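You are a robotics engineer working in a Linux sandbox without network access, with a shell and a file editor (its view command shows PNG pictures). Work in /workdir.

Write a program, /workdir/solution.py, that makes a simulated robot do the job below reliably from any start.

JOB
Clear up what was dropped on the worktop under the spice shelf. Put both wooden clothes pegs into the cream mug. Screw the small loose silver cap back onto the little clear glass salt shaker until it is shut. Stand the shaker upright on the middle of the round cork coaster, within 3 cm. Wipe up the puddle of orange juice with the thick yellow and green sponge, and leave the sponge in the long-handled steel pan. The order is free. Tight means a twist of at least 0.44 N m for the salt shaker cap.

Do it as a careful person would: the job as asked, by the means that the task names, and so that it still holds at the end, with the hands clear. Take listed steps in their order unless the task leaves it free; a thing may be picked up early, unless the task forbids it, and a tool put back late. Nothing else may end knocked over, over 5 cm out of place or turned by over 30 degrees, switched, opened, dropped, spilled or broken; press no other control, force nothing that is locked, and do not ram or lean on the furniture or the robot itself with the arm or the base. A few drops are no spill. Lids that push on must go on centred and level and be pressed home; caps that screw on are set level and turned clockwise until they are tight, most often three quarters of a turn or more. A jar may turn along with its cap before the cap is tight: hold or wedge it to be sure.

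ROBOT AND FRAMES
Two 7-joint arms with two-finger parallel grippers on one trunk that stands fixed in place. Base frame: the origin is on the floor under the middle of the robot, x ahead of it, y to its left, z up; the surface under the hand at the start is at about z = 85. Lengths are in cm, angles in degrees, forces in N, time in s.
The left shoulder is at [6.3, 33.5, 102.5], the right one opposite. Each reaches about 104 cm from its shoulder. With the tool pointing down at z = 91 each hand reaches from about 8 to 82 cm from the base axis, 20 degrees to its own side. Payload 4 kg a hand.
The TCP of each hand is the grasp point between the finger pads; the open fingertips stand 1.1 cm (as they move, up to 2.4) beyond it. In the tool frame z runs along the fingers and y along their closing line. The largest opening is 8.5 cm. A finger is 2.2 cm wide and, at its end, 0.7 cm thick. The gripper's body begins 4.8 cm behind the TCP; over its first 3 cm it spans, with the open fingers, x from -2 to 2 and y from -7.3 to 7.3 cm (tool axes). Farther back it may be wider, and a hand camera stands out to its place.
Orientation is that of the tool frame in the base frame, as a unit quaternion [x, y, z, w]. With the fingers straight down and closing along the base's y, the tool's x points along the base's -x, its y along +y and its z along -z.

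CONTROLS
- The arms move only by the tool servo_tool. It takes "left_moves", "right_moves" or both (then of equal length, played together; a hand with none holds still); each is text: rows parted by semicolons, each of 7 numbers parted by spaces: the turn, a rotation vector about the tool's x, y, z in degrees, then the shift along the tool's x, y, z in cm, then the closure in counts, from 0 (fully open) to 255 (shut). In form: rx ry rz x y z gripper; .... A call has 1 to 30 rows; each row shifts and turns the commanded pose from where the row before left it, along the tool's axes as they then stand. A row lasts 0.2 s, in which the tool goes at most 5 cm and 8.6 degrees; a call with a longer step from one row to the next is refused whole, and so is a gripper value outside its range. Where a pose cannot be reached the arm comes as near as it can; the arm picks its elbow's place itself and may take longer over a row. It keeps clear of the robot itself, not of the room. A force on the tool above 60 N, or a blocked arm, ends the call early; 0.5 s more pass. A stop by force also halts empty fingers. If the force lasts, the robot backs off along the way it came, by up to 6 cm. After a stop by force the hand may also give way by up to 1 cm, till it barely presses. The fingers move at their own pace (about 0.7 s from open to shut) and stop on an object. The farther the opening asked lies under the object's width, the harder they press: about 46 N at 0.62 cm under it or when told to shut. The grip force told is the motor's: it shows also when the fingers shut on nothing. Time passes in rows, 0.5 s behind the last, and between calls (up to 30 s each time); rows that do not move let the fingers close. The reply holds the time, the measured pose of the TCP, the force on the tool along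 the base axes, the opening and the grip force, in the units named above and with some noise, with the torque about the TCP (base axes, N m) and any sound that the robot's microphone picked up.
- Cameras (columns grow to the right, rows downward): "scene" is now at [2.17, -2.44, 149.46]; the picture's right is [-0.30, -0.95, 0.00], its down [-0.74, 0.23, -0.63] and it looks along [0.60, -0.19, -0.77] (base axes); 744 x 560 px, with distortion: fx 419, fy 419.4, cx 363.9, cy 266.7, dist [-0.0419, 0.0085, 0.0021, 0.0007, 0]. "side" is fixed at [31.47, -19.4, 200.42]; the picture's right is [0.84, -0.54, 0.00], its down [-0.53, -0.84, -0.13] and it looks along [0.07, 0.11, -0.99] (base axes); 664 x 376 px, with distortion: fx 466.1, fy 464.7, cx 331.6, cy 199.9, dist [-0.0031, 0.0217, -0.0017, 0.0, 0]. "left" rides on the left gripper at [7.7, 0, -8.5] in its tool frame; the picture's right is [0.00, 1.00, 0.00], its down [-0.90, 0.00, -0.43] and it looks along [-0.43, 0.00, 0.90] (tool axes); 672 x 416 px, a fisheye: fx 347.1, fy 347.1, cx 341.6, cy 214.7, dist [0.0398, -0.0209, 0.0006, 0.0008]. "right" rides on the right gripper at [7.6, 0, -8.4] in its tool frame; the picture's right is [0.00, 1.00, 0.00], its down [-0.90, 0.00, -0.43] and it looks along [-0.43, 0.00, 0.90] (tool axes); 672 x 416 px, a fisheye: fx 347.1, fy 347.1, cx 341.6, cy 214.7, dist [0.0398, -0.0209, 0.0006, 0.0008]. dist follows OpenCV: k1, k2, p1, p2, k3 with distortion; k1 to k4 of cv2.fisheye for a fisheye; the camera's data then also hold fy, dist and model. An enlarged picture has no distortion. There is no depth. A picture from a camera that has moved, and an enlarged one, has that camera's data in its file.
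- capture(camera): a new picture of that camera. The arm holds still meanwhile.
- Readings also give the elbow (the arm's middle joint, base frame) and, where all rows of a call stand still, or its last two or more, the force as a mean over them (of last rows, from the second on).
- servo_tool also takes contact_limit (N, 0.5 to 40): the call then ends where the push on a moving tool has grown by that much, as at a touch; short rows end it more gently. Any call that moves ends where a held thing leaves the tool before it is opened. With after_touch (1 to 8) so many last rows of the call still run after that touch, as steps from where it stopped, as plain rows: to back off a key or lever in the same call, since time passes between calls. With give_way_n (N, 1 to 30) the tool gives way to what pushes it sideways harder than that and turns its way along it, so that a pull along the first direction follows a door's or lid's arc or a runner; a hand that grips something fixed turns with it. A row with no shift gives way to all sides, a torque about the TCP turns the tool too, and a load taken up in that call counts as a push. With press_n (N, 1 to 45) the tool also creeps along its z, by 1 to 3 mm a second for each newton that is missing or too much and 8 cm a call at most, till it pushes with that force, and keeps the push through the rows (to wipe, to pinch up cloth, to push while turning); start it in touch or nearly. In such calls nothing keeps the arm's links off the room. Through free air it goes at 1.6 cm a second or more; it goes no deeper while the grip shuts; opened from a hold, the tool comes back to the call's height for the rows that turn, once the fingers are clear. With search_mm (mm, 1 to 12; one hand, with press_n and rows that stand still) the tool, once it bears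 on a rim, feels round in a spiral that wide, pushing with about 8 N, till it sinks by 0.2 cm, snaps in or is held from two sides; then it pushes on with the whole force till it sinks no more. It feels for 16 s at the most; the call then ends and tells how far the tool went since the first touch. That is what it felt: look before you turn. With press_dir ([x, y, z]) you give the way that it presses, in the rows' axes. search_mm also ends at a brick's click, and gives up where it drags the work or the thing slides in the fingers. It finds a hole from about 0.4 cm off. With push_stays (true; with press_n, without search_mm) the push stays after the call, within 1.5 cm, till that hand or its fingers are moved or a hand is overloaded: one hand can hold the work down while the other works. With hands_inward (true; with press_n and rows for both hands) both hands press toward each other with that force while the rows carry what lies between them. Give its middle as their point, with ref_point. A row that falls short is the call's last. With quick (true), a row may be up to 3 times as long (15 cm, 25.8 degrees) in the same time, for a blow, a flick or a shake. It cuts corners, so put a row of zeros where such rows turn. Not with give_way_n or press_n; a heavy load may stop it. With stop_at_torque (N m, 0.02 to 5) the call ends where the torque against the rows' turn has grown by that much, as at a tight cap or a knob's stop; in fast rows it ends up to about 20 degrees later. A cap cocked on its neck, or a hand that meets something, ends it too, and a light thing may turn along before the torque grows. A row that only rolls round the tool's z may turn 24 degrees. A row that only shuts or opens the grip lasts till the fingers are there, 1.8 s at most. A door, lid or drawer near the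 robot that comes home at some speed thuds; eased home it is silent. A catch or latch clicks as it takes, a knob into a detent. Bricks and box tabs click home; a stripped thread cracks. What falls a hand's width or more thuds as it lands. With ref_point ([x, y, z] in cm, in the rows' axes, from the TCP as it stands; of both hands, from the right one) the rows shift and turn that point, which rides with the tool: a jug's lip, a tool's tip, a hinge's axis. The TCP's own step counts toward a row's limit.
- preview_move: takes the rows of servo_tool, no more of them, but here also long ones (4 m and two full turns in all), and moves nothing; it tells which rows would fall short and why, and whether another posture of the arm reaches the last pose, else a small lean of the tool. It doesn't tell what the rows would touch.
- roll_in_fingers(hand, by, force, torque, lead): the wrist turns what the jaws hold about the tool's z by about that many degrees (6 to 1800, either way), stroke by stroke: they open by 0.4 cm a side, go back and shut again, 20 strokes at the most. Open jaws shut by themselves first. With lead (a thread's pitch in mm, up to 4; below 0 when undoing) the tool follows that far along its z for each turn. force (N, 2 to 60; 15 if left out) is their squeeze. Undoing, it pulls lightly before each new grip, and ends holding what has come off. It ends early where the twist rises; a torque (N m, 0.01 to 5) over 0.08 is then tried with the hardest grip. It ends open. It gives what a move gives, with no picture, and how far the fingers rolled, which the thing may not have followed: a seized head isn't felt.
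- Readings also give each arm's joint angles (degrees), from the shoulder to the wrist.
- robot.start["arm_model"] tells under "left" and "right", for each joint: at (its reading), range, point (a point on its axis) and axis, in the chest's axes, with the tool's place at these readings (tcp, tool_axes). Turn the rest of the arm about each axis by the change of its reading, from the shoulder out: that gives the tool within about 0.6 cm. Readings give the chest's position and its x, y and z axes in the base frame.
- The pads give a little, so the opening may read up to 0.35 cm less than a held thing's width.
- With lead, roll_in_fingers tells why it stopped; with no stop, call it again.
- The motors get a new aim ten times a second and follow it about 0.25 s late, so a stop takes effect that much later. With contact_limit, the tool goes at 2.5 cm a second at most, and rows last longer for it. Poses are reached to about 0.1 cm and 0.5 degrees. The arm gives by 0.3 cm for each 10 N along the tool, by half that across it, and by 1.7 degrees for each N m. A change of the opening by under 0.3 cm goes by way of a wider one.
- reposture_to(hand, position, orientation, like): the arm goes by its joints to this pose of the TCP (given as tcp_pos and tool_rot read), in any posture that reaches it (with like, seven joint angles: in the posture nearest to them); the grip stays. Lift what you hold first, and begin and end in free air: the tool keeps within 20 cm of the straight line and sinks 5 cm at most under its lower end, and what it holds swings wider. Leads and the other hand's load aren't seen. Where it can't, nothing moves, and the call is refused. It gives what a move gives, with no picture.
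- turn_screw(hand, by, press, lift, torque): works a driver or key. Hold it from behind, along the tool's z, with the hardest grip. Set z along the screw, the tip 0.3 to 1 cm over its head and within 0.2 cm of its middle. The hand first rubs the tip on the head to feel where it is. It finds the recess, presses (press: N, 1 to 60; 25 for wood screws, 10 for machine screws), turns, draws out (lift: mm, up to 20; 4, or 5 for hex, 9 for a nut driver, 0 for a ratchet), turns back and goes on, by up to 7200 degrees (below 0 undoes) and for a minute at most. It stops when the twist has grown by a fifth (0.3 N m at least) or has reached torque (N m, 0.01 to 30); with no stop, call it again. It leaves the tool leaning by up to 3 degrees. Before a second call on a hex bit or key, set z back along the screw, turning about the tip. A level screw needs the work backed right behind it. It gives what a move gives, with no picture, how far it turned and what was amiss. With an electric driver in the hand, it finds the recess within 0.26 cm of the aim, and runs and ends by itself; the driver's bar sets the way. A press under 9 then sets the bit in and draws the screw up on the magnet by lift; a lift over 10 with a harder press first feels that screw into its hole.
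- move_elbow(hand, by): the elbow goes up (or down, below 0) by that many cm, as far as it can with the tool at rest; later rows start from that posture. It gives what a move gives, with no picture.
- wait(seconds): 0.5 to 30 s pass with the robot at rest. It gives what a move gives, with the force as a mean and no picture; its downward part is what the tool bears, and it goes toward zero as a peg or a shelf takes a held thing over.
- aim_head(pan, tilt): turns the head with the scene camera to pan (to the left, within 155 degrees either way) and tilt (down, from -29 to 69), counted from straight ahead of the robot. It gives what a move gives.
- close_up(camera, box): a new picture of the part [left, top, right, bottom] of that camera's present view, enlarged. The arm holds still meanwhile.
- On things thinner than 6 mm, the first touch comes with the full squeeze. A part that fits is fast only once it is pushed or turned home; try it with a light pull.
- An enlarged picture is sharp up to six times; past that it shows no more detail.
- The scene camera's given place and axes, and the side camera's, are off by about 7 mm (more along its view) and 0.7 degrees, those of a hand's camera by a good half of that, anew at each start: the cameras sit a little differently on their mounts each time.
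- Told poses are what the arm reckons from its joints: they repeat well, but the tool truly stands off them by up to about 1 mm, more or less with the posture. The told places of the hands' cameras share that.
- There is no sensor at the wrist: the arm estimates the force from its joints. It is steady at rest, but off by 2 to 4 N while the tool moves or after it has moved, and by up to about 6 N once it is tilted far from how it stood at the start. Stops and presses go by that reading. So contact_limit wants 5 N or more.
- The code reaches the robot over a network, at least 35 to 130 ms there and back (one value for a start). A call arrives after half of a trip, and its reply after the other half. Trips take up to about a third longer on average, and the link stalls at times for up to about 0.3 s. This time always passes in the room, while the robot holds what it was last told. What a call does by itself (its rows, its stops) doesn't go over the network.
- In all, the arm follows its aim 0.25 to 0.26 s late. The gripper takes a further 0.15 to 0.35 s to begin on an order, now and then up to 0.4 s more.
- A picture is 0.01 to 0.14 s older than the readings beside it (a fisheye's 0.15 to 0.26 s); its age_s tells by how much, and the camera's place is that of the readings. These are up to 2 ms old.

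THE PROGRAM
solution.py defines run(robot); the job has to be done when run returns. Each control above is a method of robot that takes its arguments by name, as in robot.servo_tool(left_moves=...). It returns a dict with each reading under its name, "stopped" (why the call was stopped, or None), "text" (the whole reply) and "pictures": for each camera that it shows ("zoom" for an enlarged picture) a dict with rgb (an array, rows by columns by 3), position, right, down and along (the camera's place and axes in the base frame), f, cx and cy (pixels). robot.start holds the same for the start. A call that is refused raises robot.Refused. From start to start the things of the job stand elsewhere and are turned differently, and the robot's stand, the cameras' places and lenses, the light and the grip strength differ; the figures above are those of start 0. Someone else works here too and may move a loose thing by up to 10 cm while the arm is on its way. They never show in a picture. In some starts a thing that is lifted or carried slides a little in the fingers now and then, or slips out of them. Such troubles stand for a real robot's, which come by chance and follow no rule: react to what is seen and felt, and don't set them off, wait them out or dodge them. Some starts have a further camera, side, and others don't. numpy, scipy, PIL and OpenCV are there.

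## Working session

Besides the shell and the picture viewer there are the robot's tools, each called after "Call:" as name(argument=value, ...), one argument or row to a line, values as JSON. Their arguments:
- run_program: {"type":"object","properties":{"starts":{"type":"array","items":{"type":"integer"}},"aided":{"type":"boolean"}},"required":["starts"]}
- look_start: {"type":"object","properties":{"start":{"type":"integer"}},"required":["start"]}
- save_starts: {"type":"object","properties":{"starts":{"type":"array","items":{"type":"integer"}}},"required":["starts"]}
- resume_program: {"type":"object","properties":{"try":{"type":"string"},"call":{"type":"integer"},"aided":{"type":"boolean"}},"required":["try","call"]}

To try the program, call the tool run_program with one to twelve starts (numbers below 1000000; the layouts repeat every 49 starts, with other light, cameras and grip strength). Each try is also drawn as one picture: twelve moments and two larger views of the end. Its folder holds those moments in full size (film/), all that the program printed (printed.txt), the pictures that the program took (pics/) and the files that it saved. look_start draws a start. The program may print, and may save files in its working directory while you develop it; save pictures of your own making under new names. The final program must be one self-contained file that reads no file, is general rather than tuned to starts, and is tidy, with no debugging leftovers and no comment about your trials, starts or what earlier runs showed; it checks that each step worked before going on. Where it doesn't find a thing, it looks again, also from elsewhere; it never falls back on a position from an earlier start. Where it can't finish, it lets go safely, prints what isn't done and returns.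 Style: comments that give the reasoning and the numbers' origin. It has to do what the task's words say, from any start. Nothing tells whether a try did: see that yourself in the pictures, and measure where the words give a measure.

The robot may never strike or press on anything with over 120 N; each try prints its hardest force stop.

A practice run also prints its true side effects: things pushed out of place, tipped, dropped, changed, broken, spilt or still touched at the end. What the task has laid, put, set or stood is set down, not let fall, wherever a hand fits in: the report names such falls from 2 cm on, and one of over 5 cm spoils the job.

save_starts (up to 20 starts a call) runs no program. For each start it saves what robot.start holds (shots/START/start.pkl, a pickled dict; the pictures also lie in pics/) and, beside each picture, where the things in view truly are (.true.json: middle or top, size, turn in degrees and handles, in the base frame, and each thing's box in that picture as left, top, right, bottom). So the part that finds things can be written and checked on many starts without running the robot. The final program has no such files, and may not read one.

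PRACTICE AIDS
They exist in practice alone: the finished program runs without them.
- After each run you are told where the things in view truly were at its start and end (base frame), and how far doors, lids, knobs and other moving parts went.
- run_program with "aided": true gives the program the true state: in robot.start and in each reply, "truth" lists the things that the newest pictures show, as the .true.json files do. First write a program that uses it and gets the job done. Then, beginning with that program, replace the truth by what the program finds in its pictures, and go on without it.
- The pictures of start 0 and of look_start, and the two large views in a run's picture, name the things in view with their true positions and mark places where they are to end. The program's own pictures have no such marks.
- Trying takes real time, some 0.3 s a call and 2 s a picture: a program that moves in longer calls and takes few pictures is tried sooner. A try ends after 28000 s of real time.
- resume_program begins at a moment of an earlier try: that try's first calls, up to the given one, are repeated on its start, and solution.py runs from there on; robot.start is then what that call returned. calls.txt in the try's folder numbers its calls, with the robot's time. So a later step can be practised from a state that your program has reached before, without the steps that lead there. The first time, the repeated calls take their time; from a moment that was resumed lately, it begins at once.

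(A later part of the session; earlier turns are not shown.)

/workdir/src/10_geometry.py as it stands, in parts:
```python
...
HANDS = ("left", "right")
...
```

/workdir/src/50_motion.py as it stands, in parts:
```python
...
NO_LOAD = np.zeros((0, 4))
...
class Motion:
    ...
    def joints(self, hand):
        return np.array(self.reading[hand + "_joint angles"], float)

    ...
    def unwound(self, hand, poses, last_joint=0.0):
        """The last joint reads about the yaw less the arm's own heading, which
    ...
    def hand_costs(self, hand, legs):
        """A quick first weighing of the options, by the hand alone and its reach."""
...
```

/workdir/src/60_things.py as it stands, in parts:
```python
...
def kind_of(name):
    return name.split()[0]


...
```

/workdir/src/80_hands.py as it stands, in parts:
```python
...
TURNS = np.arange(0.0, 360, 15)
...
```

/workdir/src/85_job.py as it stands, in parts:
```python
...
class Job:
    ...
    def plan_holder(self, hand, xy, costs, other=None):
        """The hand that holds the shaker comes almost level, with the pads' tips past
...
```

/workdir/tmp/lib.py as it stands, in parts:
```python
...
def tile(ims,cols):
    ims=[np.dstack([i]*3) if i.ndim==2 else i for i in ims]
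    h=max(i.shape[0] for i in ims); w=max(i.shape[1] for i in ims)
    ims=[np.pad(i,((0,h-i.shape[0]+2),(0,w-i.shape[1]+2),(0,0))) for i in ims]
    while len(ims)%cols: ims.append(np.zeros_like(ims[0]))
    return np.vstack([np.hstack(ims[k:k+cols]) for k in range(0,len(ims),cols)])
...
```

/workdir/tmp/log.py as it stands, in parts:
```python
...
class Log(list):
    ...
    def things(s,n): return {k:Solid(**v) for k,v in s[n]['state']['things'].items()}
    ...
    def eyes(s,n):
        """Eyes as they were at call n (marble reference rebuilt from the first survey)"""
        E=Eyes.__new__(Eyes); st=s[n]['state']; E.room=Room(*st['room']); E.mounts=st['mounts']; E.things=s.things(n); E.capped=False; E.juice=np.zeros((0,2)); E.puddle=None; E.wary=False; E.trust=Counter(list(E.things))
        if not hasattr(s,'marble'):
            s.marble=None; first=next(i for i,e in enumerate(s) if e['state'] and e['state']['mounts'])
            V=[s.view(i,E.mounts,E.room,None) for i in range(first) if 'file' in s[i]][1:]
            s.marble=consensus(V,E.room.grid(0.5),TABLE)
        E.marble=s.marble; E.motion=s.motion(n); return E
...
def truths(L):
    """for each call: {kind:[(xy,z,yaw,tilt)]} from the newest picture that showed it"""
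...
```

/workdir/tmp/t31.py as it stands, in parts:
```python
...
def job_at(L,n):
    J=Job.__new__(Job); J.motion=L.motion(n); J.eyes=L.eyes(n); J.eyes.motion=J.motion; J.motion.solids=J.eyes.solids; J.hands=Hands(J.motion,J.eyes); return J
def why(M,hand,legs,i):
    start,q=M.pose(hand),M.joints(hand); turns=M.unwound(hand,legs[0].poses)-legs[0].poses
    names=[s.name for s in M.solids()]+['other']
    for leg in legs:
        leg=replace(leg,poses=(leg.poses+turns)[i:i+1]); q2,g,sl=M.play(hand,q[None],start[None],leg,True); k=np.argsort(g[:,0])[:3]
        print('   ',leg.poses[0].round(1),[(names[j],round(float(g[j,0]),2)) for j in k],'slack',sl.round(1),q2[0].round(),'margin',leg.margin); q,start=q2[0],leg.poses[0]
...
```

```bash
cd /workdir/tmp; ls; cat lib.py ed.py surv.py log.py; echo ------; cat t29.py; echo -----; cat t30.py; echo ----; cat t31.py; echo; echo -----; cat t23.py; ls ../runs
```

```text
R.pkl
a.png
a.txt
b.png
b.txt
c.png
cam.py
collect.py
crop.py
d1.py
d2.py
d3.py
diag.py
e1.py
ed.py
foot.npy
k.py
lib.py
log.py
m0.png
m1.png
m1.txt
m2.png
m2.txt
m3.png
m3.txt
m4.png
mm.py
mock.py
mont.py
mugviews.pkl
o.png
o.py
o_029_start0.png
o_029_start3.png
p1.py
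p2.py
ring0.pkl
ring1.pkl
solution_031.py
surv.py
t1.py
t10.py
t11.py
t12.py
t13.py
t14.py
t15.py
t16.py
t17.py
t18.py
t19.py
t2.py
t20.py
t21.py
t22.py
t23.py
t24.py
t25.py
t26.py
t27.py
t28.py
t29.py
t3.py
t30.py
t31.py
t4.py
t5.py
t6.py
t7.py
t8.py
t9.py
tab.py
u1.py
import pickle,time,glob,json,sys,os
sys.path.insert(0,'/workdir/tmp')
for f in sorted(glob.glob('/workdir/src/[0-9]*.py')): exec(compile(open(f).read(),f,'exec'))
def start_views(i):
    s=pickle.load(open(f'/workdir/shots/{i}/start.pkl','rb'))
    sp=[]
    for h in HANDS:
        A=Arm(s['arm_model'][h],s['chest position'],s['chest axes'])
        c,r=A.spheres(np.array([s[h+'_joint angles']]),hand_spheres(8.53)); sp.append(np.c_[c[0],r])
    sp=np.vstack(sp)
    return s,{k:View(k,p,sp) for k,p in s['pictures'].items()}
def show(img,gain=1.5): return np.clip(img*gain,0,255).astype(np.uint8)[::-1,::-1]
def save(f,img): cv2.imwrite(f,np.ascontiguousarray(img[...,::-1]) if img.ndim==3 else img)
def tile(ims,cols):
    ims=[np.dstack([i]*3) if i.ndim==2 else i for i in ims]
    h=max(i.shape[0] for i in ims); w=max(i.shape[1] for i in ims)
    ims=[np.pad(i,((0,h-i.shape[0]+2),(0,w-i.shape[1]+2),(0,0))) for i in ims]
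    while len(ims)%cols: ims.append(np.zeros_like(ims[0]))
    return np.vstack([np.hstack(ims[k:k+cols]) for k in range(0,len(ims),cols)])
def load(run):
    D=pickle.load(open(f'/workdir/runs/{run}/data.pkl','rb'))
    for d in D: d['view']=View(d['cam'],d['pic'],d['spheres']+[0,0,0,0.4])
    return D
def true_things(D):
    T={}
    for d in D:
        for t in d['truth']:
            if 'centre' in t:
                L=T.setdefault(t['name'],[])
                if not any(np.linalg.norm(np.array(o['centre'])-t['centre'])<0.3 for o in L): L.append(t)
    return T
def crop(v,P,half,size=200,gain=None):
    u=v.project(np.array(P,float)); w=half*v.sharpness(P); s=size/(2*w)
    M=np.array([[s,0,size/2-s*u[0]],[0,s,size/2-s*u[1]]])
    im=cv2.warpAffine(v.rgb,M,(size,size),flags=cv2.INTER_CUBIC)
    g=gain or 110/max(im.mean(),10)
    return np.clip(im*min(g,4),0,255).astype(np.uint8)
def visible(v,P):
    return v.sample(np.array(P,float)[None,None])[1][0,0]
def prepared(run):
    D=load(run); room=Room.measure([d['view'] for d in D[:3]])
    S=[d['view'] for d in D if d['tag'] in('survey','scenezoom','park') or (d['tag']=='start' and d['cam']!='scene')]
    m=calibrate(S,room)
    for d in D:
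        if not any(d['view'] is v for v in S): d['view'].mount(m[d['cam']])
    return D,S,Room.measure(S),m
RUNS=sorted(os.path.basename(os.path.dirname(f)) for f in glob.glob('/workdir/runs/01[12]*/data.pkl'))
def cached(run):
    D=load(run); f=f'/workdir/runs/{run}/cal.pkl'
    if not os.path.exists(f):
        D,S,room,m=prepared(run); pickle.dump(([(d['view'].position,d['view'].axes) for d in D],room.back,room.side),open(f,'wb'))
    P,b,s=pickle.load(open(f,'rb'))
    for d,(p,a) in zip(D,P): d['view'].position,d['view'].axes=p,a
    return D,Room(b,s)
def centres(T):
    o={}
    for n,k in(('cap','salt shaker cap'),('coaster','coaster'),('mug','mug'),('pan','milk pan'),('shaker','salt shaker'),('sponge','sponge')):
        t=T[k][0]; c=np.array(t['centre'][:2])
        if n=='mug': c=c-1.9*heading(t['yaw'])
        if n=='pan': c=c-7.3*heading(t['yaw'])
        o[n]=(c,t.get('yaw',0) if n!='sponge' else bearing(np.array(t['corners'][1])-t['corners'][0]))
    return o
np.set_printoptions(precision=2,suppress=True,linewidth=170)
def balanced(run):
    D,room=cached(run); S=[d['view'] for d in D if d['tag'] in('survey','scenezoom')]
    g=room.grid(0.5)
    for v in S: v.balance(g)
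    ref=consensus(S,g,TABLE)
    for d in D: d['view'].balance(g,ref)
    return D,S,room
def opaque(S,room,pegs=True):
    g=room.grid(0.2); found=[]
    for n in('carton','bottle','pad','coaster','sponge','mug','pan','cap')+(('peg','peg') if pegs else ()):
        kn=[replace(f,half=(f.half[0]+10,f.half[1]+1),xy=f.xy+[10,0],wall=0) if f.name in('carton','bottle') else replace(f,wall=0) for f in found]
        if n=='peg': kn.append(Solid('j',np.array([room.back-22.3,room.side+54]),86,radius=4))
        sc,s=search(n,S,g,known=kn); sc2,s=refine(s,S,known=kn); found.append(s)
    return found
def opaque_cached(run,S,room):
    f=f'/workdir/runs/{run}/opq.pkl'
    if not os.path.exists(f): pickle.dump([vars(s) for s in opaque(S,room)],open(f,'wb'))
    return [Solid(**d) for d in pickle.load(open(f,'rb'))]
def opaque(S,room,pegs=True):
    g=room.grid(0.2); found=[]
    for n in('carton','bottle','pad','coaster','sponge','mug','pan','cap')+(('peg 1','peg 2') if pegs else ()):
        kn=[replace(f,half=(f.half[0]+10,f.half[1]+1),xy=f.xy+[10,0],wall=0) if f.name in('carton','bottle') else replace(f,wall=0) for f in found]
        if 'peg' in n: kn.append(Solid('j',np.array([room.back-22.3,room.side+54]),86,radius=4))
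        sc,s=search(n,S,g,kn); sc2,s=search_near(s,S,0.8,kn)
        if n in HANDLES: s.yaw=handle_bearing(s,S)[1]
        found.append(s)
    return found
def edit(p,pairs):
    p='/workdir/src/'+p; s=open(p).read()
    for a,b in pairs:
        if isinstance(a,tuple):
            i=s.index(a[0]); j=s.index(a[1],i) if a[1] else len(s); s=s[:i]+b+s[j:]
        else:
            assert s.count(a)==1,(p,a,s.count(a)); s=s.replace(a,b)
    open(p,'w').write(s)
# survey views of a logged run: list of (first call, last call, views)
from log import *
def surveys(L):
    E=L.eyes(len(L)-1); out=[]; cur=[]
    for n,e in enumerate(L):
        if 'file' in e and 'survey' in e['stack'] and 'find_open_shaker' not in e['stack'] and 'find_shut_shaker' not in e['stack']:
            if e['name']=='capture' and e['args']['camera']=='scene':
                cur=[]; out.append(cur)
            cur.append(n)
    return E,[s for s in out if len(s)>8]
def views_of(L,E,calls): return [L.view(n,E.mounts,E.room,E.marble) for n in calls]
from lib import *
class Log(list):
    def __init__(s,run):
        s.dir=glob.glob(f'/workdir/runs/{run}*')[0] if not os.path.isdir(f'/workdir/runs/{run}') else f'/workdir/runs/{run}'
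        f=open(s.dir+'/log.pkl','rb')
        while True:
            try: s.append(pickle.load(f))
            except EOFError: break
        pics=sorted(p for p in glob.glob(s.dir+'/pics/*.png') if not os.path.basename(p).startswith('000'))
        want=[e for e in s if e['name'] in('capture','close_up') and 'refused' not in e['reply']]
        for e,p in zip(want,pics[-len(want):] if want else []): e['file']=p
        st=s[0]['reply']; s.arms={h:Arm(st['arm_model'][h],st['chest position'],st['chest axes']) for h in HANDS}
        R={}
        for e in s: R={**R,**e['reply']}; e['R']=R
    def motion(s,n):
        class Rb: start=s[0]['reply']
        M=Motion(Rb); M.reading=dict(s[n]['R']); st=s[n]['state']
        if st:
            M.load=st['load']; room=Room(*st['room']); M.solids=lambda:room.solids()+[p for t in s.things(n).values() for p in with_handle(t)]
        return M
    def things(s,n): return {k:Solid(**v) for k,v in s[n]['state']['things'].items()}
    def picture(s,n):
        e=s[n]; (k,p),=e['reply']['pictures'].items(); return e['args']['camera'],{**p,'rgb':cv2.imread(e['file'])[...,::-1]}
    def eyes(s,n):
        """Eyes as they were at call n (marble reference rebuilt from the first survey)"""
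        E=Eyes.__new__(Eyes); st=s[n]['state']; E.room=Room(*st['room']); E.mounts=st['mounts']; E.things=s.things(n); E.capped=False; E.juice=np.zeros((0,2)); E.puddle=None; E.wary=False; E.trust=Counter(list(E.things))
        if not hasattr(s,'marble'):
            s.marble=None; first=next(i for i,e in enumerate(s) if e['state'] and e['state']['mounts'])
            V=[s.view(i,E.mounts,E.room,None) for i in range(first) if 'file' in s[i]][1:]
            s.marble=consensus(V,E.room.grid(0.5),TABLE)
        E.marble=s.marble; E.motion=s.motion(n); return E
    def view(s,n,mounts=None,room=None,marble=0):
        if mounts is None:
            E=s.eyes(len(s)-1); mounts,room,marble=E.mounts,E.room,E.marble
        M=s.motion(n); cam,p=s.picture(n); v=View(cam,p,np.vstack([M.body(h) for h in HANDS])+[0,0,0,0.4]); v.mount(mounts[cam]); v.balance(room.grid(0.5),marble); return v
    def line(s,n):
        e=s[n]; R=e['R']; a=e['args']; h=a.get('hand') or ('left' if 'left_moves' in a else 'right' if 'right_moves' in a else None)
        st=[x for x in e['stack'] if x not in('f','call','servo','follow','run','<module>','_put','go','<listcomp>','<genexpr>','main','view_of','look')][:3]
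        o='%d %.0fs %s %s'%(n,R['t'],e['name'].replace('servo_tool','sv'),'<'.join(st))
        if h:
            M=s.motion(n); o+=' %s %s o%.2f F%s'%(h[0],M.pose(h).round(1),R[h+'_opening'],np.round(R[h+'_contact_force']))
        if 'file' in e: o+=' '+os.path.basename(e['file'])
        if e['reply'].get('stopped'): o+=' STOP '+e['reply']['stopped'][:90]
        if 'refused' in e['reply']: o+=' REFUSED '+e['reply']['refused']
        for l in e['reply'].get('text','').split('\n'):
            if 'sound' in l.lower() or 'heard' in l.lower(): o+=' ['+l[:60]+']'
        return o
    def gaps(s,n,hand):
        M=s.motion(n); B=M.body(hand); out=[]
        for so in M.solids():
            d=so.distance(B[:,:3])-B[:,3]; out.append((round(d.min(),1),so.name,int(d.argmin())-len(B)))
        return sorted(out)[:3]
if __name__=='__main__':
    L=Log(sys.argv[1])
    for n in range(int(sys.argv[2]),min(int(sys.argv[3]),len(L))): print(L.line(n))
def rows_of(e):
    a=e['args']; h='left' if 'left_moves' in a else 'right'
    return h,np.array([r.split() for r in a[h+'_moves'].split(';')],float)
def replay(L,n,show=True):
    h,rows=rows_of(L[n]); M=L.motion(n-1); A=M.arms[h]; q=M.joints(h); p,R=M.tool(h); sp=np.vstack([hand_spheres(M.opening(h)),M.load[h]])
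    for k,r in enumerate(rows):
        p=p+R@r[3:6]; R=R@rotation(r[:3]); q=A.follow(q[None],R[None],p[None],3)[0]; c,rad=A.spheres(q[None],sp)
        g=sorted((round(float((s.distance(c[0])-rad).min()),1),s.name,int((s.distance(c[0])-rad).argmin())) for s in M.solids())[:2]
        if show: print(k,pose_of(p,R).round(1),q.round(),g)
    if show: print('real',L[n]['R'][h+'_joint angles'])
    return q-L[n]['R'][h+'_joint angles']
NAMES={'salt shaker cap':'cap','coaster':'coaster','mug':'mug','milk pan':'pan','salt shaker':'shaker','sponge':'sponge','scouring pad':'pad','clothes peg':'peg'}
def truths(L):
    """for each call: {kind:[(xy,z,yaw,tilt)]} from the newest picture that showed it"""
    out,T=[],{}
    for e in L:
        new={}
        for t in e['reply'].get('truth',[]) if 'file' in e or e['n']==0 else []:
            if t['name'] in NAMES and 'centre' in t:
                n=NAMES[t['name']]; c=np.array(t['centre'][:2]); yaw=t.get('yaw',0)
                if n=='mug': c=c-1.9*heading(yaw)
                if n=='pan': c=c-7.3*heading(yaw)
                new.setdefault(n,[]).append((c,t['centre'][2],yaw,t.get('tilt',0)))
        if len(new.get('peg',[]))==1 and len(T.get('peg',[]))==2:
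            new['peg']+=[max(T['peg'],key=lambda p:np.linalg.norm(p[0]-new['peg'][0][0]))]
        T={**T,**new}; out.append(T)
    return out
------
from surv import *
import lib
old_ring=lib.ring_score
def new_ring(edges, step, radius, width, n=6):
    points = kernel_points(radius + 2 * width + step, step)
    angle = np.arctan2(points[..., 1], points[..., 0])
    ring = np.exp(-0.5 * ((np.linalg.norm(points, axis=-1) - radius) / max(width, step / 2)) ** 2)
    logs = []
    for sector in range(n):
        arc = ring * (np.floor(angle / np.pi * n/2) % n == sector)
        parts = [average(edges[..., k], arc * wave) * np.abs(arc * wave).sum() / arc.sum() for k, wave in enumerate((np.cos(2 * angle), np.sin(2 * angle)))]
        logs.append(np.log(np.maximum(sum(parts), 0) + 0.1))
    seen = np.isfinite(logs).sum(0)
    return np.where(seen >= n/2, np.exp(np.nan_to_num(logs,nan=np.log(0.15)).mean(0)) - 0.1, np.nan)
RIMS['pan']=(7.0,6.95,0.15)
def both(kind,V,xy,h,grid,known):
    o=[]
    for f in (old_ring,new_ring):
        lib.ring_score=f
        t,s=search_near(SHAPES[kind].at(xy,TABLE+h),V,1.2,known); r=np.linalg.norm(grid.xy-xy,axis=-1)
        fs,_=search(kind,V,grid,known,allowed=(r>2.5)&(r<(11 if len(V)==1 else 999)),height=h)
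        o+=[t,np.linalg.norm(s.xy-xy) if s else 9,fs]
    return o
out=[]
for run in sorted(os.listdir('../runs')):
    if run[:3] not in ('030','031','035') or int(run.split('start')[1])%2!=int(sys.argv[1]): continue
    L=Log(run); E,S=surveys(L); TT=truths(L)
    for s in [S[0],S[-1]]:
        V=views_of(L,E,s)[1:]; T=TT[s[-1]]; g=E.room.grid(0.2); nxt=min(s[-1]+30,len(L)-1); E.things=L.things(nxt)
        for kind in ('mug','pan','cap'):
            t=T[kind][0]; h=t[1]-85.7 if kind=='cap' else 0
            E.things.pop('shaker',None)
            out.append((run,s[0],kind+(' shut' if h>3 else ''),'survey','',1,1,*both(kind,V,t[0],h,g,E.lookalikes('shaker' if h>3 else kind))))
    for n,e in enumerate(L):
        if e['name']=='capture' and ('check' in e['stack'] or 'has_left' in e['stack']) and 'approach' in e['stack']+['approach']*('has_left' in e['stack']):
            st=e['stack']; H=e['state']['holds']; held=[kind_of(x['solid']['name']) for x in H.values()]
            kind='mug' if 'peg' in held else 'pan' if 'sponge' in held and 'drop' in st else 'cap' if 'pick' in st and ('close_shaker' in st and 'make_room_for_capping' not in st or 'stand_shaker' in st) else None
            if not kind or 'put_back' in st or 'stand' in st: continue
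            t=TT[n][kind][0]; h=t[1]-85.7 if kind=='cap' else 0; E.things=L.things(n); v=L.view(n,E.mounts,E.room,E.marble)
            name='shaker' if h>3 else kind
            if name not in E.things: continue
            out.append((run,n,kind+(' shut' if h>3 else ''),'in' if 'has_left' in st else 'hover','scene' if v.camera=='scene' else 'hand',E.worth(v,E.things[name]),0,*both(kind,[v],t[0],h,Grid.around(t[0],20,0.15),E.lookalikes(name))))
pickle.dump(out,open('ring%s.pkl'%sys.argv[1],'wb'))
-----
from lib import *
D=pickle.load(open('ring0.pkl','rb'))+pickle.load(open('ring1.pkl','rb'))
G={}
for d in D: G.setdefault((d[2],d[3],d[4],d[5]>0),[]).append(d[7:])
for k in sorted(G):
    v=np.array(G[k],float); print(k,len(v))
    for j,nm in((0,'old'),(3,'new')): print('    ',nm,'true',np.percentile(v[:,j],[0,10,25,50]),'err',np.percentile(v[:,j+1],[50,90]),'false',np.percentile(v[:,j+2],[50,90,100]))
----
from surv import *
def job_at(L,n):
    J=Job.__new__(Job); J.motion=L.motion(n); J.eyes=L.eyes(n); J.eyes.motion=J.motion; J.motion.solids=J.eyes.solids; J.hands=Hands(J.motion,J.eyes); return J
def why(M,hand,legs,i):
    start,q=M.pose(hand),M.joints(hand); turns=M.unwound(hand,legs[0].poses)-legs[0].poses
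    names=[s.name for s in M.solids()]+['other']
    for leg in legs:
        leg=replace(leg,poses=(leg.poses+turns)[i:i+1]); q2,g,sl=M.play(hand,q[None],start[None],leg,True); k=np.argsort(g[:,0])[:3]
        print('   ',leg.poses[0].round(1),[(names[j],round(float(g[j,0]),2)) for j in k],'slack',sl.round(1),q2[0].round(),'margin',leg.margin); q,start=q2[0],leg.poses[0]
if __name__=='__main__':
    L=Log('035_start26')
    for n in (179,183):
        J=job_at(L,n); J.eyes.things=L.things(n+1); M=J.motion; print(J.eyes.things['shaker'].xy)
        pl=M.plan
        def spy(hand,legs,costs=0,after=None):
            if n==183: why(M,hand,legs,2)
            return pl(hand,legs,costs,after)
        M.plan=spy
        p=J.plan_holder('left',J.eyes.things['shaker'].xy,np.zeros(48)); print(p and (p.option,p.cost))
    L=Log('035_start15'); J=job_at(L,180); M=J.motion; xy=J.eyes.things['shaker'].xy
    costs=np.tile([0.0, 0.5], len(TURNS))
    for k in range(8):
        h=J.plan_holder('left',xy,costs,NO_LOAD)
        if not h: break
        p=J.plan_turner('right',xy,M.load['right'],M.body('left',h.joints,3.7)); print('holder',h.poses[1].round(),round(h.cost,1),p and (p.poses[0].round(),p.cost)); costs[h.option]=np.inf

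-----
from surv import *
# which things each survey found, against the truth
for run in sys.argv[1:]:
    L=Log(run); TT=truths(L); last=None
    ends=[n for n in range(1,len(L)) if 'survey' in L[n-1]['stack'] and L[n-1]['state'] and ('survey' not in L[n]['stack'] or (L[n]['name']=='capture' and L[n]['args']['camera']=='scene' and L[n]['stack'][2]=='survey' and 'file' in L[n] and n>15))]
    print(run)
    for n in range(1,len(L)):
        st=L[n]['state']
        if not st: continue
        new_survey=L[n]['name']=='capture' and L[n]['args']['camera']=='scene' and 'survey' in L[n]['stack']
        over='survey' in L[n-1]['stack'] and 'survey' not in L[n]['stack']
        if new_survey or over:
            T=L.things(n); o=[]
            for k,s in T.items():
                t=TT[n].get(kind_of(k)); e=min(np.linalg.norm(x[0]-s.xy) for x in t) if t else -1
                o.append(k+('(%.1f)'%e if e>0.3 else ''))
            print('  ',n,'survey starts' if new_survey else 'survey over',' '.join(o), 'juice',st['juice'])
003_start0
004_start0
005_start0
006_start0
007_start0
008_start0
009_start0
010_start0
011_start0
011_start20
011_start9
012_start10
012_start12
012_start16
012_start22
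012_start25
012_start26
012_start3
012_start4
013_start0
013_start3
014_start0
014_start3
015_start0
016_start0
017_start0
018_start0
019_start0
020_start0
021_start0
022_start0
023_start0
024_start0
025_start0
026_start0
027_start0
028_start0
029_start0
029_start3
030_start0
030_start1
030_start2
030_start4
030_start5
030_start6
031_start10
031_start11
031_start12
031_start15
031_start16
031_start25
031_start26
031_start27
031_start29
031_start7
031_start8
031_start9
032_start16
032_start26
033_start16
033_start26
033_start4
033_start9
034_start9
035_start10
035_start11
035_start13
035_start14
035_start15
035_start16
035_start17
035_start18
035_start19
035_start25
035_start26
035_start27
```

```bash
cd /workdir/tmp; export OMP_NUM_THREADS=1; python3 t30.py; cat ../runs/035_start15/printed.txt; cat ../runs/035_start26/printed.txt;  cat ../runs/035_start14/printed.txt; cat ../runs/035_start18/printed.txt
```

```text
('cap', 'hover', 'hand', True) 32
     old true [0.69 0.81 0.87 0.93] err [0.08 0.14] false [0.21 0.31 0.33]
     new true [0.68 0.8  0.84 0.91] err [0.08 0.14] false [0.15 0.26 0.28]
('cap', 'hover', 'scene', False) 20
     old true [-1.   -1.   -1.    0.14] err [1.05 9.  ] false [0.22 0.28 0.36]
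     new true [-1.   -1.   -1.    0.07] err [1.15 9.  ] false [0.16 0.19 0.2 ]
('cap', 'hover', 'scene', True) 12
     old true [0.34 0.45 0.59 0.62] err [0.21 0.34] false [0.22 0.28 0.33]
     new true [0.19 0.25 0.31 0.44] err [0.26 0.35] false [0.17 0.18 0.2 ]
('cap', 'survey', '', True) 32
     old true [0.76 0.79 0.87 0.94] err [0.06 0.1 ] false [0.29 0.43 0.46]
     new true [0.76 0.78 0.87 0.94] err [0.06 0.1 ] false [0.15 0.2  0.22]
('cap shut', 'hover', 'hand', True) 35
     old true [0.39 0.49 0.65 0.75] err [0.11 0.19] false [0.25 0.32 0.39]
     new true [0.34 0.46 0.56 0.73] err [0.12 0.21] false [0.17 0.23 0.28]
('cap shut', 'hover', 'scene', False) 12
     old true [-1. -1. -1. -1.] err [9. 9.] false [0.21 0.28 0.38]
     new true [-1. -1. -1. -1.] err [9. 9.] false [0.13 0.16 0.17]
('cap shut', 'hover', 'scene', True) 23
     old true [0.34 0.4  0.47 0.53] err [0.15 0.3 ] false [0.21 0.3  0.32]
     new true [0.27 0.33 0.4  0.5 ] err [0.17 0.32] false [0.15 0.22 0.28]
('cap shut', 'survey', '', True) 28
     old true [0.21 0.4  0.52 0.6 ] err [0.14 0.22] false [0.23 0.27 0.3 ]
     new true [0.2  0.39 0.5  0.58] err [0.13 0.21] false [0.16 0.21 0.22]
('mug', 'hover', 'hand', True) 61
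     old true [-1.    0.73  0.81  0.86] err [0.16 0.36] false [0.3  0.38 0.45]
     new true [-1.    0.49  0.58  0.62] err [0.2  0.42] false [0.19 0.24 0.34]
('mug', 'hover', 'scene', False) 16
     old true [-1.   -1.   -1.   -0.37] err [5.02 9.  ] false [0.49 0.68 0.72]
     new true [-1.   -1.   -1.   -0.43] err [4.84 9.  ] false [0.35 0.48 0.56]
('mug', 'hover', 'scene', True) 45
     old true [0.39 0.76 0.81 0.92] err [0.27 0.54] false [0.51 0.57 0.66]
     new true [0.23 0.44 0.48 0.5 ] err [0.3  0.57] false [0.39 0.44 0.45]
('mug', 'in', 'hand', False) 58
     old true [-1.   -1.    0.29  0.37] err [0.62 9.  ] false [0.27 0.32 0.41]
     new true [-1.    0.09  0.12  0.19] err [0.79 1.19] false [0.16 0.2  0.24]
('mug', 'in', 'hand', True) 3
     old true [0.52 0.54 0.57 0.63] err [0.16 0.18] false [0.26 0.36 0.38]
     new true [0.2  0.2  0.21 0.23] err [0.25 0.77] false [0.16 0.2  0.21]
('mug', 'in', 'scene', False) 61
     old true [-1. -1. -1. -1.] err [9. 9.] false [0.58 0.72 0.79]
     new true [-1. -1. -1. -1.] err [9. 9.] false [0.27 0.42 0.46]
('mug', 'survey', '', True) 60
     old true [0.52 0.9  0.94 0.96] err [0.11 0.23] false [0.19 0.25 0.31]
     new true [0.42 0.89 0.93 0.96] err [0.11 0.24] false [0.17 0.22 0.27]
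('pan', 'hover', 'hand', False) 5
     old true [-1.   -1.   -1.    0.21] err [1.17 9.  ] false [0.25 0.33 0.38]
     new true [-1.   -1.   -1.    0.09] err [1.14 9.  ] false [0.13 0.18 0.2 ]
('pan', 'hover', 'hand', True) 24
     old true [0.2  0.35 0.42 0.45] err [0.37 0.9 ] false [0.19 0.28 0.34]
     new true [0.17 0.19 0.2  0.22] err [0.36 0.47] false [0.11 0.14 0.15]
('pan', 'hover', 'scene', True) 29
     old true [0.26 0.3  0.34 0.37] err [0.36 0.55] false [0.25 0.34 0.41]
     new true [0.17 0.19 0.2  0.22] err [0.36 0.59] false [0.13 0.15 0.16]
('pan', 'in', 'hand', False) 5
     old true [0.29 0.29 0.3  0.47] err [0.45 0.83] false [0.25 0.25 0.26]
     new true [0.13 0.14 0.17 0.26] err [0.41 0.83] false [0.12 0.14 0.14]
('pan', 'in', 'hand', True) 24
     old true [0.36 0.44 0.48 0.5 ] err [0.33 0.47] false [0.21 0.36 0.39]
     new true [0.15 0.2  0.2  0.22] err [0.34 0.47] false [0.13 0.17 0.19]
('pan', 'in', 'scene', False) 29
     old true [-1. -1. -1. -1.] err [9. 9.] false [0.26 0.32 0.37]
     new true [-1. -1. -1. -1.] err [9. 9.] false [0.13 0.16 0.17]
('pan', 'survey', '', True) 60
     old true [0.34 0.41 0.43 0.55] err [0.31 0.45] false [0.19 0.26 0.29]
     new true [0.34 0.4  0.42 0.5 ] err [0.31 0.45] false [0.13 0.16 0.18]
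[52] 70 s: put the peg 1 into the mug.
[61] Trouble: the peg 1 is not in the left hand.
[107] 166 s: put the peg 2 into the mug.
[130] 225 s: wipe up the juice and leave the sponge in the pan.
[168] 308 s: screw the cap onto the shaker.
[181] Trouble: the hands find no way to the shaker.
[232] 408 s: put the peg 1 into the mug.
[255] 461 s: screw the cap onto the shaker.
[326] 614 s: stand the shaker on the coaster.
[382] All done.
[53] 73 s: put the peg 1 into the mug.
[87] 134 s: put the peg 2 into the mug.
[109] 183 s: wipe up the juice and leave the sponge in the pan.
[148] 270 s: screw the cap onto the shaker.
[184] Trouble: the left hand finds no way to the shaker any more.
[235] 430 s: screw the cap onto the shaker.
[254] Trouble: the left hand finds no way to the shaker any more.
[390] 654 s: screw the cap onto the shaker.
[451] 807 s: stand the shaker on the coaster.
[544] All done.
[74] 82 s: put the peg 1 into the mug.
[81] Trouble: the peg 1 is not in the right hand.
[154] 176 s: put the peg 2 into the mug.
[176] 228 s: wipe up the juice and leave the sponge in the pan.
[212] 305 s: screw the cap onto the shaker.
[289] 470 s: stand the shaker on the coaster.
[312] 508 s: put the peg 1 into the mug.
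[368] All done.
[47] 76 s: put the peg 1 into the mug.
[70] 133 s: put the peg 2 into the mug.
[94] 192 s: wipe up the juice and leave the sponge in the pan.
[128] 265 s: screw the cap onto the shaker.
[198] 426 s: stand the shaker on the coaster.
[325] 579 s: stand the shaker on the coaster.
[325] Trouble: the shaker has not been found.
[432] 702 s: stand the shaker on the coaster.
[432] Trouble: the shaker has not been found.
[538] 823 s: stand the shaker on the coaster.
[538] Trouble: the shaker has not been found.
[645] 947 s: stand the shaker on the coaster.
[645] Trouble: the shaker has not been found.
[751] 1066 s: stand the shaker on the coaster.
[751] Trouble: the shaker has not been found.
[858] Not done: stand the shaker on the coaster.
```

```bash
cd /workdir/tmp; export OMP_NUM_THREADS=1; ls ../dev; python3 log.py 035_start15 166 185; cat > t32.py <<'E'
from t31 import *
L=Log('035_start15')
for n in (168,170,172,174,176,178,180):
    J=job_at(L,n); M=J.motion; xy=J.eyes.things['shaker'].xy
    print(n,xy,{k:v.xy.round(1) for k,v in J.eyes.things.items()})
    for hand in HANDS:
        h=J.plan_holder(hand,xy,np.tile([0.0, 0.5], len(TURNS)),NO_LOAD); print('   ',hand,h and (h.option,h.poses[1].round(1),round(h.cost,2),h.joints.round()))
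E
python3 t32.py
```

```text
base.py
e1.py
e2.py
e3.py
e4.py
e5.py
e6.py
e7.py
exp_shaker.py
exp_shaker2.py
lab.py
spy.py
166 308s capture check<_run_code<_run_module_as_main 190_scene.png
167 308s close_up zoom<seek<track 191_zoom.png
168 321s sv set_fingers<pick<close_shaker r [ 41.  -31.7 113.    0.1   0.2   0.2] o5.45 F[-3.  1. -0.]
169 326s sv trace<carry<approach r [ 32.   14.9  93.9  -0.   -0.3 -60.2] o5.45 F[-2. -2.  0.]
170 326s capture check<approach<pick 195_scene.png
171 326s capture check<approach<pick 196_right.png
172 326s close_up zoom<seek<track 197_zoom.png
173 337s sv trace<carry<approach r [31.8 14.9 94.1 -0.1 -0.1 59.9] o5.45 F[-2.  2. -1.]
174 337s capture check<approach<pick 199_scene.png
175 337s capture check<approach<pick 200_right.png
176 337s close_up zoom<seek<track 201_zoom.png
177 340s sv trace<carry<approach r [31.8 15.  94.  -0.1 -0.1 59.7] o5.45 F[0. 1. 0.]
178 343s sv trace<feel_to<pick r [31.8 14.9 87.5 -0.1 -0.1 60.3] o5.45 F[0. 1. 0.]
179 345s sv set_fingers<pick<close_shaker r [31.8 14.9 87.5 -0.1 -0.1 60.3] o3.60 F[-1.  0.  0.]
180 347s sv trace<carry<pick r [31.8 14.9 90.1 -0.1 -0.1 60.3] o3.60 F[-1.  1. -2.]
181 348s sv trace<travel<park l [ 43.1  43.  112.   -0.3  -0.    9.8] o7.15 F[ 1.  0. -1.]
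182 349s sv trace<carry<approach r [31.8 14.9 90.  -0.1 -0.1 60.3] o3.60 F[-1.  1. -0.]
183 349s capture check<approach<drop 208_scene.png
184 349s capture check<approach<drop 209_right.png
168 [47.02  0.9 ] {'carton': array([70. , -9.1]), 'bottle': array([77.7, 20. ]), 'pad': array([29.9, 27.9]), 'coaster': array([ 31.9, -28.9]), 'mug': array([56.1, 28.9]), 'pan': array([ 57.2, -15.8]), 'cap': array([31.8, 14.9]), 'peg 1': array([52.5,  9.2]), 'shaker': array([47. ,  0.9]), 'sponge': array([ 57.2, -15.8])}
    left None
    right None
170 [47.02  0.9 ] {'carton': array([70. , -9.1]), 'bottle': array([77.7, 20. ]), 'pad': array([29.9, 27.9]), 'coaster': array([ 31.9, -28.9]), 'mug': array([56.1, 28.9]), 'pan': array([ 57.2, -15.8]), 'cap': array([31.8, 14.9]), 'peg 1': array([52.5,  9.2]), 'shaker': array([47. ,  0.9]), 'sponge': array([ 57.2, -15.8])}
    left None
    right None
172 [47.02  0.9 ] {'carton': array([70. , -9.1]), 'bottle': array([77.7, 20. ]), 'pad': array([29.9, 27.9]), 'coaster': array([ 31.9, -28.9]), 'mug': array([56.1, 28.9]), 'pan': array([ 57.2, -15.8]), 'cap': array([31.8, 14.9]), 'peg 1': array([52.5,  9.2]), 'shaker': array([47. ,  0.9]), 'sponge': array([ 57.2, -15.8])}
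    left None
    right None
174 [47.02  0.9 ] {'carton': array([70. , -9.1]), 'bottle': array([77.7, 20. ]), 'pad': array([29.9, 27.9]), 'coaster': array([ 31.9, -28.9]), 'mug': array([56.1, 28.9]), 'pan': array([ 57.2, -15.8]), 'cap': array([31.8, 14.9]), 'peg 1': array([52.5,  9.2]), 'shaker': array([47. ,  0.9]), 'sponge': array([ 57.2, -15.8])}
    left None
    right None
176 [47.02  0.9 ] {'carton': array([70. , -9.1]), 'bottle': array([77.7, 20. ]), 'pad': array([29.9, 27.9]), 'coaster': array([ 31.9, -28.9]), 'mug': array([56.1, 28.9]), 'pan': array([ 57.2, -15.8]), 'cap': array([31.8, 14.9]), 'peg 1': array([52.5,  9.2]), 'shaker': array([47. ,  0.9]), 'sponge': array([ 57.2, -15.8])}
    left None
    right None
178 [47.02  0.9 ] {'carton': array([70. , -9.1]), 'bottle': array([77.7, 20. ]), 'pad': array([29.9, 27.9]), 'coaster': array([ 31.9, -28.9]), 'mug': array([56.1, 28.9]), 'pan': array([ 57.2, -15.8]), 'cap': array([31.8, 14.9]), 'peg 1': array([52.5,  9.2]), 'shaker': array([47. ,  0.9]), 'sponge': array([ 57.2, -15.8])}
    left None
    right None
180 [47.02  0.9 ] {'carton': array([70. , -9.1]), 'bottle': array([77.7, 20. ]), 'pad': array([29.9, 27.9]), 'coaster': array([ 31.9, -28.9]), 'mug': array([56.1, 28.9]), 'pan': array([ 57.2, -15.8]), 'peg 1': array([52.5,  9.2]), 'shaker': array([47. ,  0.9]), 'sponge': array([ 57.2, -15.8])}
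    left None
    right None
```

```bash
cd /workdir/tmp; export OMP_NUM_THREADS=1; cat > t32.py <<'E'
from t31 import *
L=Log('035_start15')
J=job_at(L,168); M=J.motion; xy=J.eyes.things['shaker'].xy
print(J.eyes.room, J.eyes.things['pan'], J.eyes.things['mug'])
pl=M.plan
def spy(hand,legs,costs=0,after=None):
    turns=M.unwound(hand,legs[0].poses)-legs[0].poses
    lg=[replace(l,poses=l.poses+turns) for l in legs]; lg[0]=replace(lg[0],margin=1.0)
    hc=M.hand_costs(hand,lg); print(hand,[(i,round(c,1)) for i,c in enumerate(hc) if np.isfinite(c)])
    for i in np.flatnonzero(np.isfinite(hc)): print(i); why(M,hand,legs,i)
    return pl(hand,legs,costs,after)
M.plan=spy
h=J.plan_holder('left',xy,np.tile([0.0, 0.5], len(TURNS)),NO_LOAD)
print(M.joints('left'), M.arms['left'].range)
E
python3 t32.py; python3 log.py 035_start15 255 290
```

```text
Room(back=85.0, side=-49.75) Solid(name='pan', xy=array([ 57.18, -15.77]), top=92.2, half=(0.0, 0.0), radius=7.3, yaw=264.0, wall=0.7, bottom=85.0) Solid(name='mug', xy=array([56.13, 28.91]), top=94.5, half=(0.0, 0.0), radius=3.95, yaw=15.0, wall=0.45, bottom=85.0)
left [(2, np.float64(1.3)), (3, np.float64(2.3)), (4, np.float64(0.3)), (5, np.float64(0.2)), (6, np.float64(0.3)), (7, np.float64(0.2)), (8, np.float64(0.3)), (9, np.float64(0.2)), (36, np.float64(3.8)), (38, np.float64(1.2)), (39, np.float64(1.1))]
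2
    [40.5 -0.8 91.1 72.4 19.4 15. ] [('trunk', -2.12), ('shaker', 1.51), ('cap', 9.0)] slack [10.7] [  70.   53.  -17.  111.   84.   90. -164.] margin 0.25
    [46.1  0.7 88.6 72.4 19.4 15. ] [('trunk', -1.06), ('shaker', 2.1), ('peg 1', 4.12)] slack [9.1] [  65.   56.  -14.  112.   91.   86. -166.] margin 0.25
3
    [40.4 -0.9 90.9 77.3 20.7 15. ] [('trunk', -2.91), ('shaker', 1.62), ('worktop', 8.57)] slack [7.4] [  71.   57.  -18.  111.   85.   96. -168.] margin 0.25
    [46.1  0.6 88.9 77.3 20.7 15. ] [('trunk', -1.27), ('shaker', 2.14), ('worktop', 2.44)] slack [8.1] [  65.   59.  -14.  111.   93.   92. -169.] margin 0.25
4
    [41.2 -2.5 91.1 65.  37.5 30. ] [('trunk', -4.26), ('shaker', 0.47), ('pan', 8.91)] slack [22.8] [  76.   56.   -6.   92.   69.   91. -152.] margin 0.25
    [46.2  0.4 88.6 65.  37.5 30. ] [('trunk', -3.82), ('shaker', 2.1), ('worktop', 4.77)] slack [20.] [  71.   58.   -4.   96.   74.   85. -155.] margin 0.25
5
    [41.  -2.5 90.9 69.3 40.  30. ] [('trunk', -4.25), ('shaker', 0.49), ('worktop', 8.57)] slack [20.5] [  76.   60.   -6.   91.   71.   95. -155.] margin 0.25
    [46.2  0.4 88.9 69.3 40.  30. ] [('trunk', -3.81), ('shaker', 2.14), ('worktop', 2.44)] slack [17.9] [  71.   61.   -4.   94.   75.   89. -157.] margin 0.25
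6
    [42.2 -3.9 91.1 53.  53.  45. ] [('trunk', -4.18), ('shaker', -0.75), ('pan', 5.89)] slack [19.4] [  77.   63.    4.   71.   55.   98. -140.] margin 0.25
    [46.3  0.2 88.6 53.  53.  45. ] [('trunk', -3.84), ('shaker', 2.1), ('pan', 4.77)] slack [20.5] [  73.   64.    5.   78.   58.   90. -144.] margin 0.25
7
    [42.1 -4.  90.9 56.6 56.6 45. ] [('trunk', -4.13), ('shaker', -0.87), ('pan', 5.97)] slack [16.2] [  78.   67.    4.   70.   57.  101. -141.] margin 0.25
    [46.3  0.2 88.9 56.6 56.6 45. ] [('trunk', -3.79), ('shaker', 2.14), ('worktop', 2.44)] slack [17.2] [  74.   66.    5.   77.   60.   94. -145.] margin 0.25
8
    [43.6 -5.  91.1 37.5 65.  60. ] [('trunk', -2.48), ('shaker', -0.92), ('pan', 3.03)] slack [6.5] [  75.   74.   13.   46.   44.  110. -129.] margin 0.25
    [46.5  0.1 88.6 37.5 65.  60. ] [('trunk', -2.28), ('shaker', 2.1), ('pan', 2.67)] slack [10.4] [  72.   71.   13.   59.   45.  101. -135.] margin 0.25
9
    [43.6 -5.1 90.9 40.  69.3 60. ] [('trunk', -2.71), ('shaker', -1.03), ('pan', 3.02)] slack [3.5] [  75.   77.   14.   43.   47.  114. -128.] margin 0.25
    [46.5  0.  88.9 40.  69.3 60. ] [('trunk', -2.52), ('shaker', 2.14), ('worktop', 2.44)] slack [10.4] [  73.   74.   14.   57.   47.  104. -134.] margin 0.25
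36
    [ 47.    7.7  91.1  -0.  -75.  -90. ] [('mug', 1.31), ('peg 1', 3.72), ('shaker', 4.12)] slack [13.7] [-16.  52. -13. 113. -75.  68. 161.] margin 0.25
    [ 47.    1.9  88.6  -0.  -75.  -90. ] [('mug', 0.19), ('peg 1', 1.82), ('shaker', 2.1)] slack [9.2] [-10.  56. -16. 113. -83.  62. 166.] margin 0.25
38
    [ 45.3   7.4  91.1  19.4 -72.4 -75. ] [('peg 1', 3.69), ('shaker', 4.12), ('mug', 4.88)] slack [-5.1] [-11.  48.  -6. 131. -98.  71. 180.] margin 0.25
    [ 46.8   1.8  88.6  19.4 -72.4 -75. ] [('peg 1', 1.39), ('shaker', 2.1), ('worktop', 4.77)] slack [5.9] [  -3.   53.   -9.  128. -109.   68.  183.] margin 0.25
39
    [ 45.2   7.6  90.9  20.7 -77.3 -75. ] [('peg 1', 3.59), ('shaker', 4.26), ('mug', 4.69)] slack [-9.8] [-12.  54.  -6. 131. -98.  75. 185.] margin 0.25
    [ 46.8   1.9  88.9  20.7 -77.3 -75. ] [('peg 1', 1.45), ('shaker', 2.14), ('worktop', 2.44)] slack [7.] [  -5.   58.  -10.  127. -108.   73.  187.] margin 0.25
[ 2.3  9.6 21.9 82.8 -3.7 88.1  9.6] [[-175.  175.]
 [-126.  126.]
 [-175.  175.]
 [   2.  145.]
 [-175.  175.]
 [-117.  117.]
 [-175.  175.]]
255 475s sv set_fingers<pick<close_shaker r [ 41.  -31.8 113.    0.3  -0.3  -0.2] o5.40 F[-1.  1. -1.]
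256 481s sv trace<carry<approach r [ 31.6  15.1  94.3  -0.2   0.1 -74.6] o5.40 F[-1.  0. -0.]
257 481s capture check<approach<pick 285_scene.png
258 481s capture check<approach<pick 286_right.png
259 481s close_up zoom<seek<track 287_zoom.png
260 483s sv trace<carry<approach r [ 31.8  14.9  94.   -0.2   0.1 -75.2] o5.40 F[-2.  0. -0.]
261 486s sv trace<feel_to<pick r [ 31.9  15.   87.5  -0.2   0.1 -75.2] o5.40 F[-2.  1.  0.]
262 488s sv set_fingers<pick<close_shaker r [ 31.9  15.   87.6  -0.2   0.1 -75.2] o3.60 F[-2.  2.  0.]
263 490s sv trace<carry<pick r [ 31.8  15.   90.1   0.3   0.  -74.7] o3.60 F[-1.  2. -3.]
264 495s sv trace<carry<approach r [47.   1.  99.1 -0.2 -0.1 29.7] o3.60 F[-1.  1.  0.]
265 495s capture check<approach<close_shaker 293_scene.png
266 495s capture check<approach<close_shaker 294_right.png
267 495s close_up zoom<seek<track 295_zoom.png
268 497s sv trace<carry<approach r [47.   1.  99.   0.3 -0.2 30.2] o3.60 F[-1.  2.  0.]
269 499s sv set_fingers<take_hold_of_shaker<close_shaker l [ 42.9  43.  112.    0.    0.   10. ] o7.04 F[-0. -2. -1.]
270 504s sv trace<carry<approach l [ 47.    7.8  91.    0.2 -74.9 -89.9] o7.04 F[ 2. -1. -0.]
271 504s capture check<approach<take_hold_of_shaker 299_scene.png
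272 504s capture check<approach<take_hold_of_shaker 300_left.png
273 504s close_up zoom<seek<track 301_zoom.png
274 504s close_up zoom<seek<track 302_zoom.png
275 506s sv trace<carry<approach l [ 47.    7.7  91.1   0.2 -74.8 -89.9] o7.04 F[ 2.  0. -0.]
276 510s sv trace<feel_to<take_hold_of_shaker l [ 47.    2.   88.5   0.2 -75.3 -90. ] o7.04 F[3. 1. 2.]
277 512s sv set_fingers<take_hold_of_shaker<close_shaker l [ 47.    2.   88.6  -0.2 -75.3 -90.3] o3.84 F[1. 1. 1.]
278 518s sv trace<carry<close_shaker r [ 47.1   1.   99.1  -0.2  -0.  -89.8] o3.60 F[-2. -1. -0.]
279 520s sv trace<carry<seat_cap r [ 47.6   1.   96.   -0.1  -0.1 -89.8] o3.60 F[-1.  0.  1.]
280 522s sv seat_cap<close_shaker<_run_code r [ 47.6   1.   95.4  -0.1   0.1 -89.8] o3.60 F[-2.  1.  5.]
281 525s sv trace<carry<seat_cap r [ 47.9   0.9  95.3 -10.1   0.  -90.2] o3.60 F[-3.  1. -1.]
282 532s sv trace<seat_cap<close_shaker r [ 47.    1.1  95.    0.5  -0.  -97.2] o3.60 F[ 1. -2.  5.]
283 534s sv push_cap<seat_cap<close_shaker r [ 47.    1.1  94.9   0.7   0.1 -97.5] o3.60 F[ 1.  0. 13.]
284 536s sv push_cap<seat_cap<close_shaker r [ 47.    1.1  94.6   0.6   0.2 -98. ] o3.60 F[-1. -1. 20.]
285 537s sv push_cap<seat_cap<close_shaker r [ 47.    1.1  94.6   0.6   0.2 -98.1] o3.60 F[2. 1. 4.]
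286 539s sv set_fingers<turn_cap<tighten r [ 47.    1.1  94.6   0.7   0.2 -98. ] o6.01 F[-0. -0. -0.]
287 541s sv trace<carry<turn_cap r [ 46.9   1.   94.4  -0.6  -0.1 -70. ] o6.01 F[-1.  2. -1.]
288 543s sv set_fingers<turn_cap<tighten r [ 47.    1.   94.4  -0.4   0.  -70.2] o3.60 F[ 1.  2. -2.]
289 546s sv turn_cap<tighten<close_shaker r [  47.     1.    94.4   -0.6    0.  -110.1] o3.60 F[ 2. -1. -2.]
```

```bash
cd /workdir/runs; grep -H "from where it was\|has been moved\|slid\|not in the" 03*/printed.txt | cut -c1-170; ls 035_start10; cat 035_start10/*.txt | grep -v "^\[\|^[0-9]" | head -60
```

```text
030_start0/printed.txt:[172] The carton is 2 cm from where it was.
031_start11/printed.txt:[266] Trouble: the peg 1 is not in the right hand.
031_start11/printed.txt:[314] Trouble: the peg 1 is not in the right hand.
031_start11/printed.txt:[491] Trouble: the peg 1 is not in the right hand.
031_start12/printed.txt:[79] Trouble: the peg 2 is not in the right hand.
031_start15/printed.txt:[113] The carton is 2 cm from where it was.
031_start25/printed.txt:[83] Trouble: the peg 2 is not in the right hand.
031_start25/printed.txt:[151] The mug is 10 cm from where it was.
031_start25/printed.txt:[164] The mug is 11 cm from where it was.
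031_start9/printed.txt:[51] Trouble: the peg 1 is not in the right hand.
032_start16/printed.txt:The shaker is 3 cm from where it was.
035_start10/printed.txt:[228] The coaster is 2 cm from where it was.
035_start10/printed.txt:[228] Trouble: the coaster has been moved, and a full hand hides too much to follow it.
035_start14/printed.txt:[81] Trouble: the peg 1 is not in the right hand.
035_start15/printed.txt:[61] Trouble: the peg 1 is not in the left hand.
035_start19/printed.txt:[54] Trouble: the peg 1 is not in the left hand.
035_start25/printed.txt:[221] Trouble: the shaker has slid in the left hand, and needs a new grip.
calls.txt
film
film.png
log.pkl
pics
printed.txt
solution.py
```

```bash
cd /workdir/tmp; export OMP_NUM_THREADS=1; cat > t33.py <<'E'
from surv import *
for run in sorted(os.listdir('../runs')):
    if run[:3] not in ('030','031','035'): continue
    L=Log(run); TT=truths(L); o=[]
    held=set(); 
    for n in range(1,len(L)):
        st=L[n]['state']
        for h in (st or {}).get('holds',{}).values():
            if L[n]['name']=='servo_tool' and 'set_fingers' not in L[n]['stack']: held.add(kind_of(h['solid']['name']))
        for k,v in TT[n].items():
            if k in TT[n-1] and k not in held and len(v)==len(TT[n-1][k]):
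                for p in v:
                    d=min(np.linalg.norm(p[0]-q[0]) for q in TT[n-1][k])
                    if d>0.5: o.append((n,k,round(float(d),1)))
    print(run,o)
E
python3 t33.py
```

```text
030_start0 []
030_start1 []
030_start2 []
030_start4 []
030_start5 []
030_start6 []
031_start10 [(315, 'mug', 1.7)]
031_start11 []
031_start12 []
031_start15 []
031_start16 []
031_start25 []
031_start26 []
031_start27 []
031_start29 []
031_start7 []
031_start8 []
031_start9 [(55, 'peg', 7.4)]
035_start10 []
035_start11 []
035_start13 []
035_start14 [(85, 'peg', 9.0)]
035_start15 [(66, 'peg', 7.6)]
035_start16 []
035_start17 []
035_start18 []
035_start19 [(59, 'peg', 7.9)]
035_start25 []
035_start26 []
035_start27 []
```

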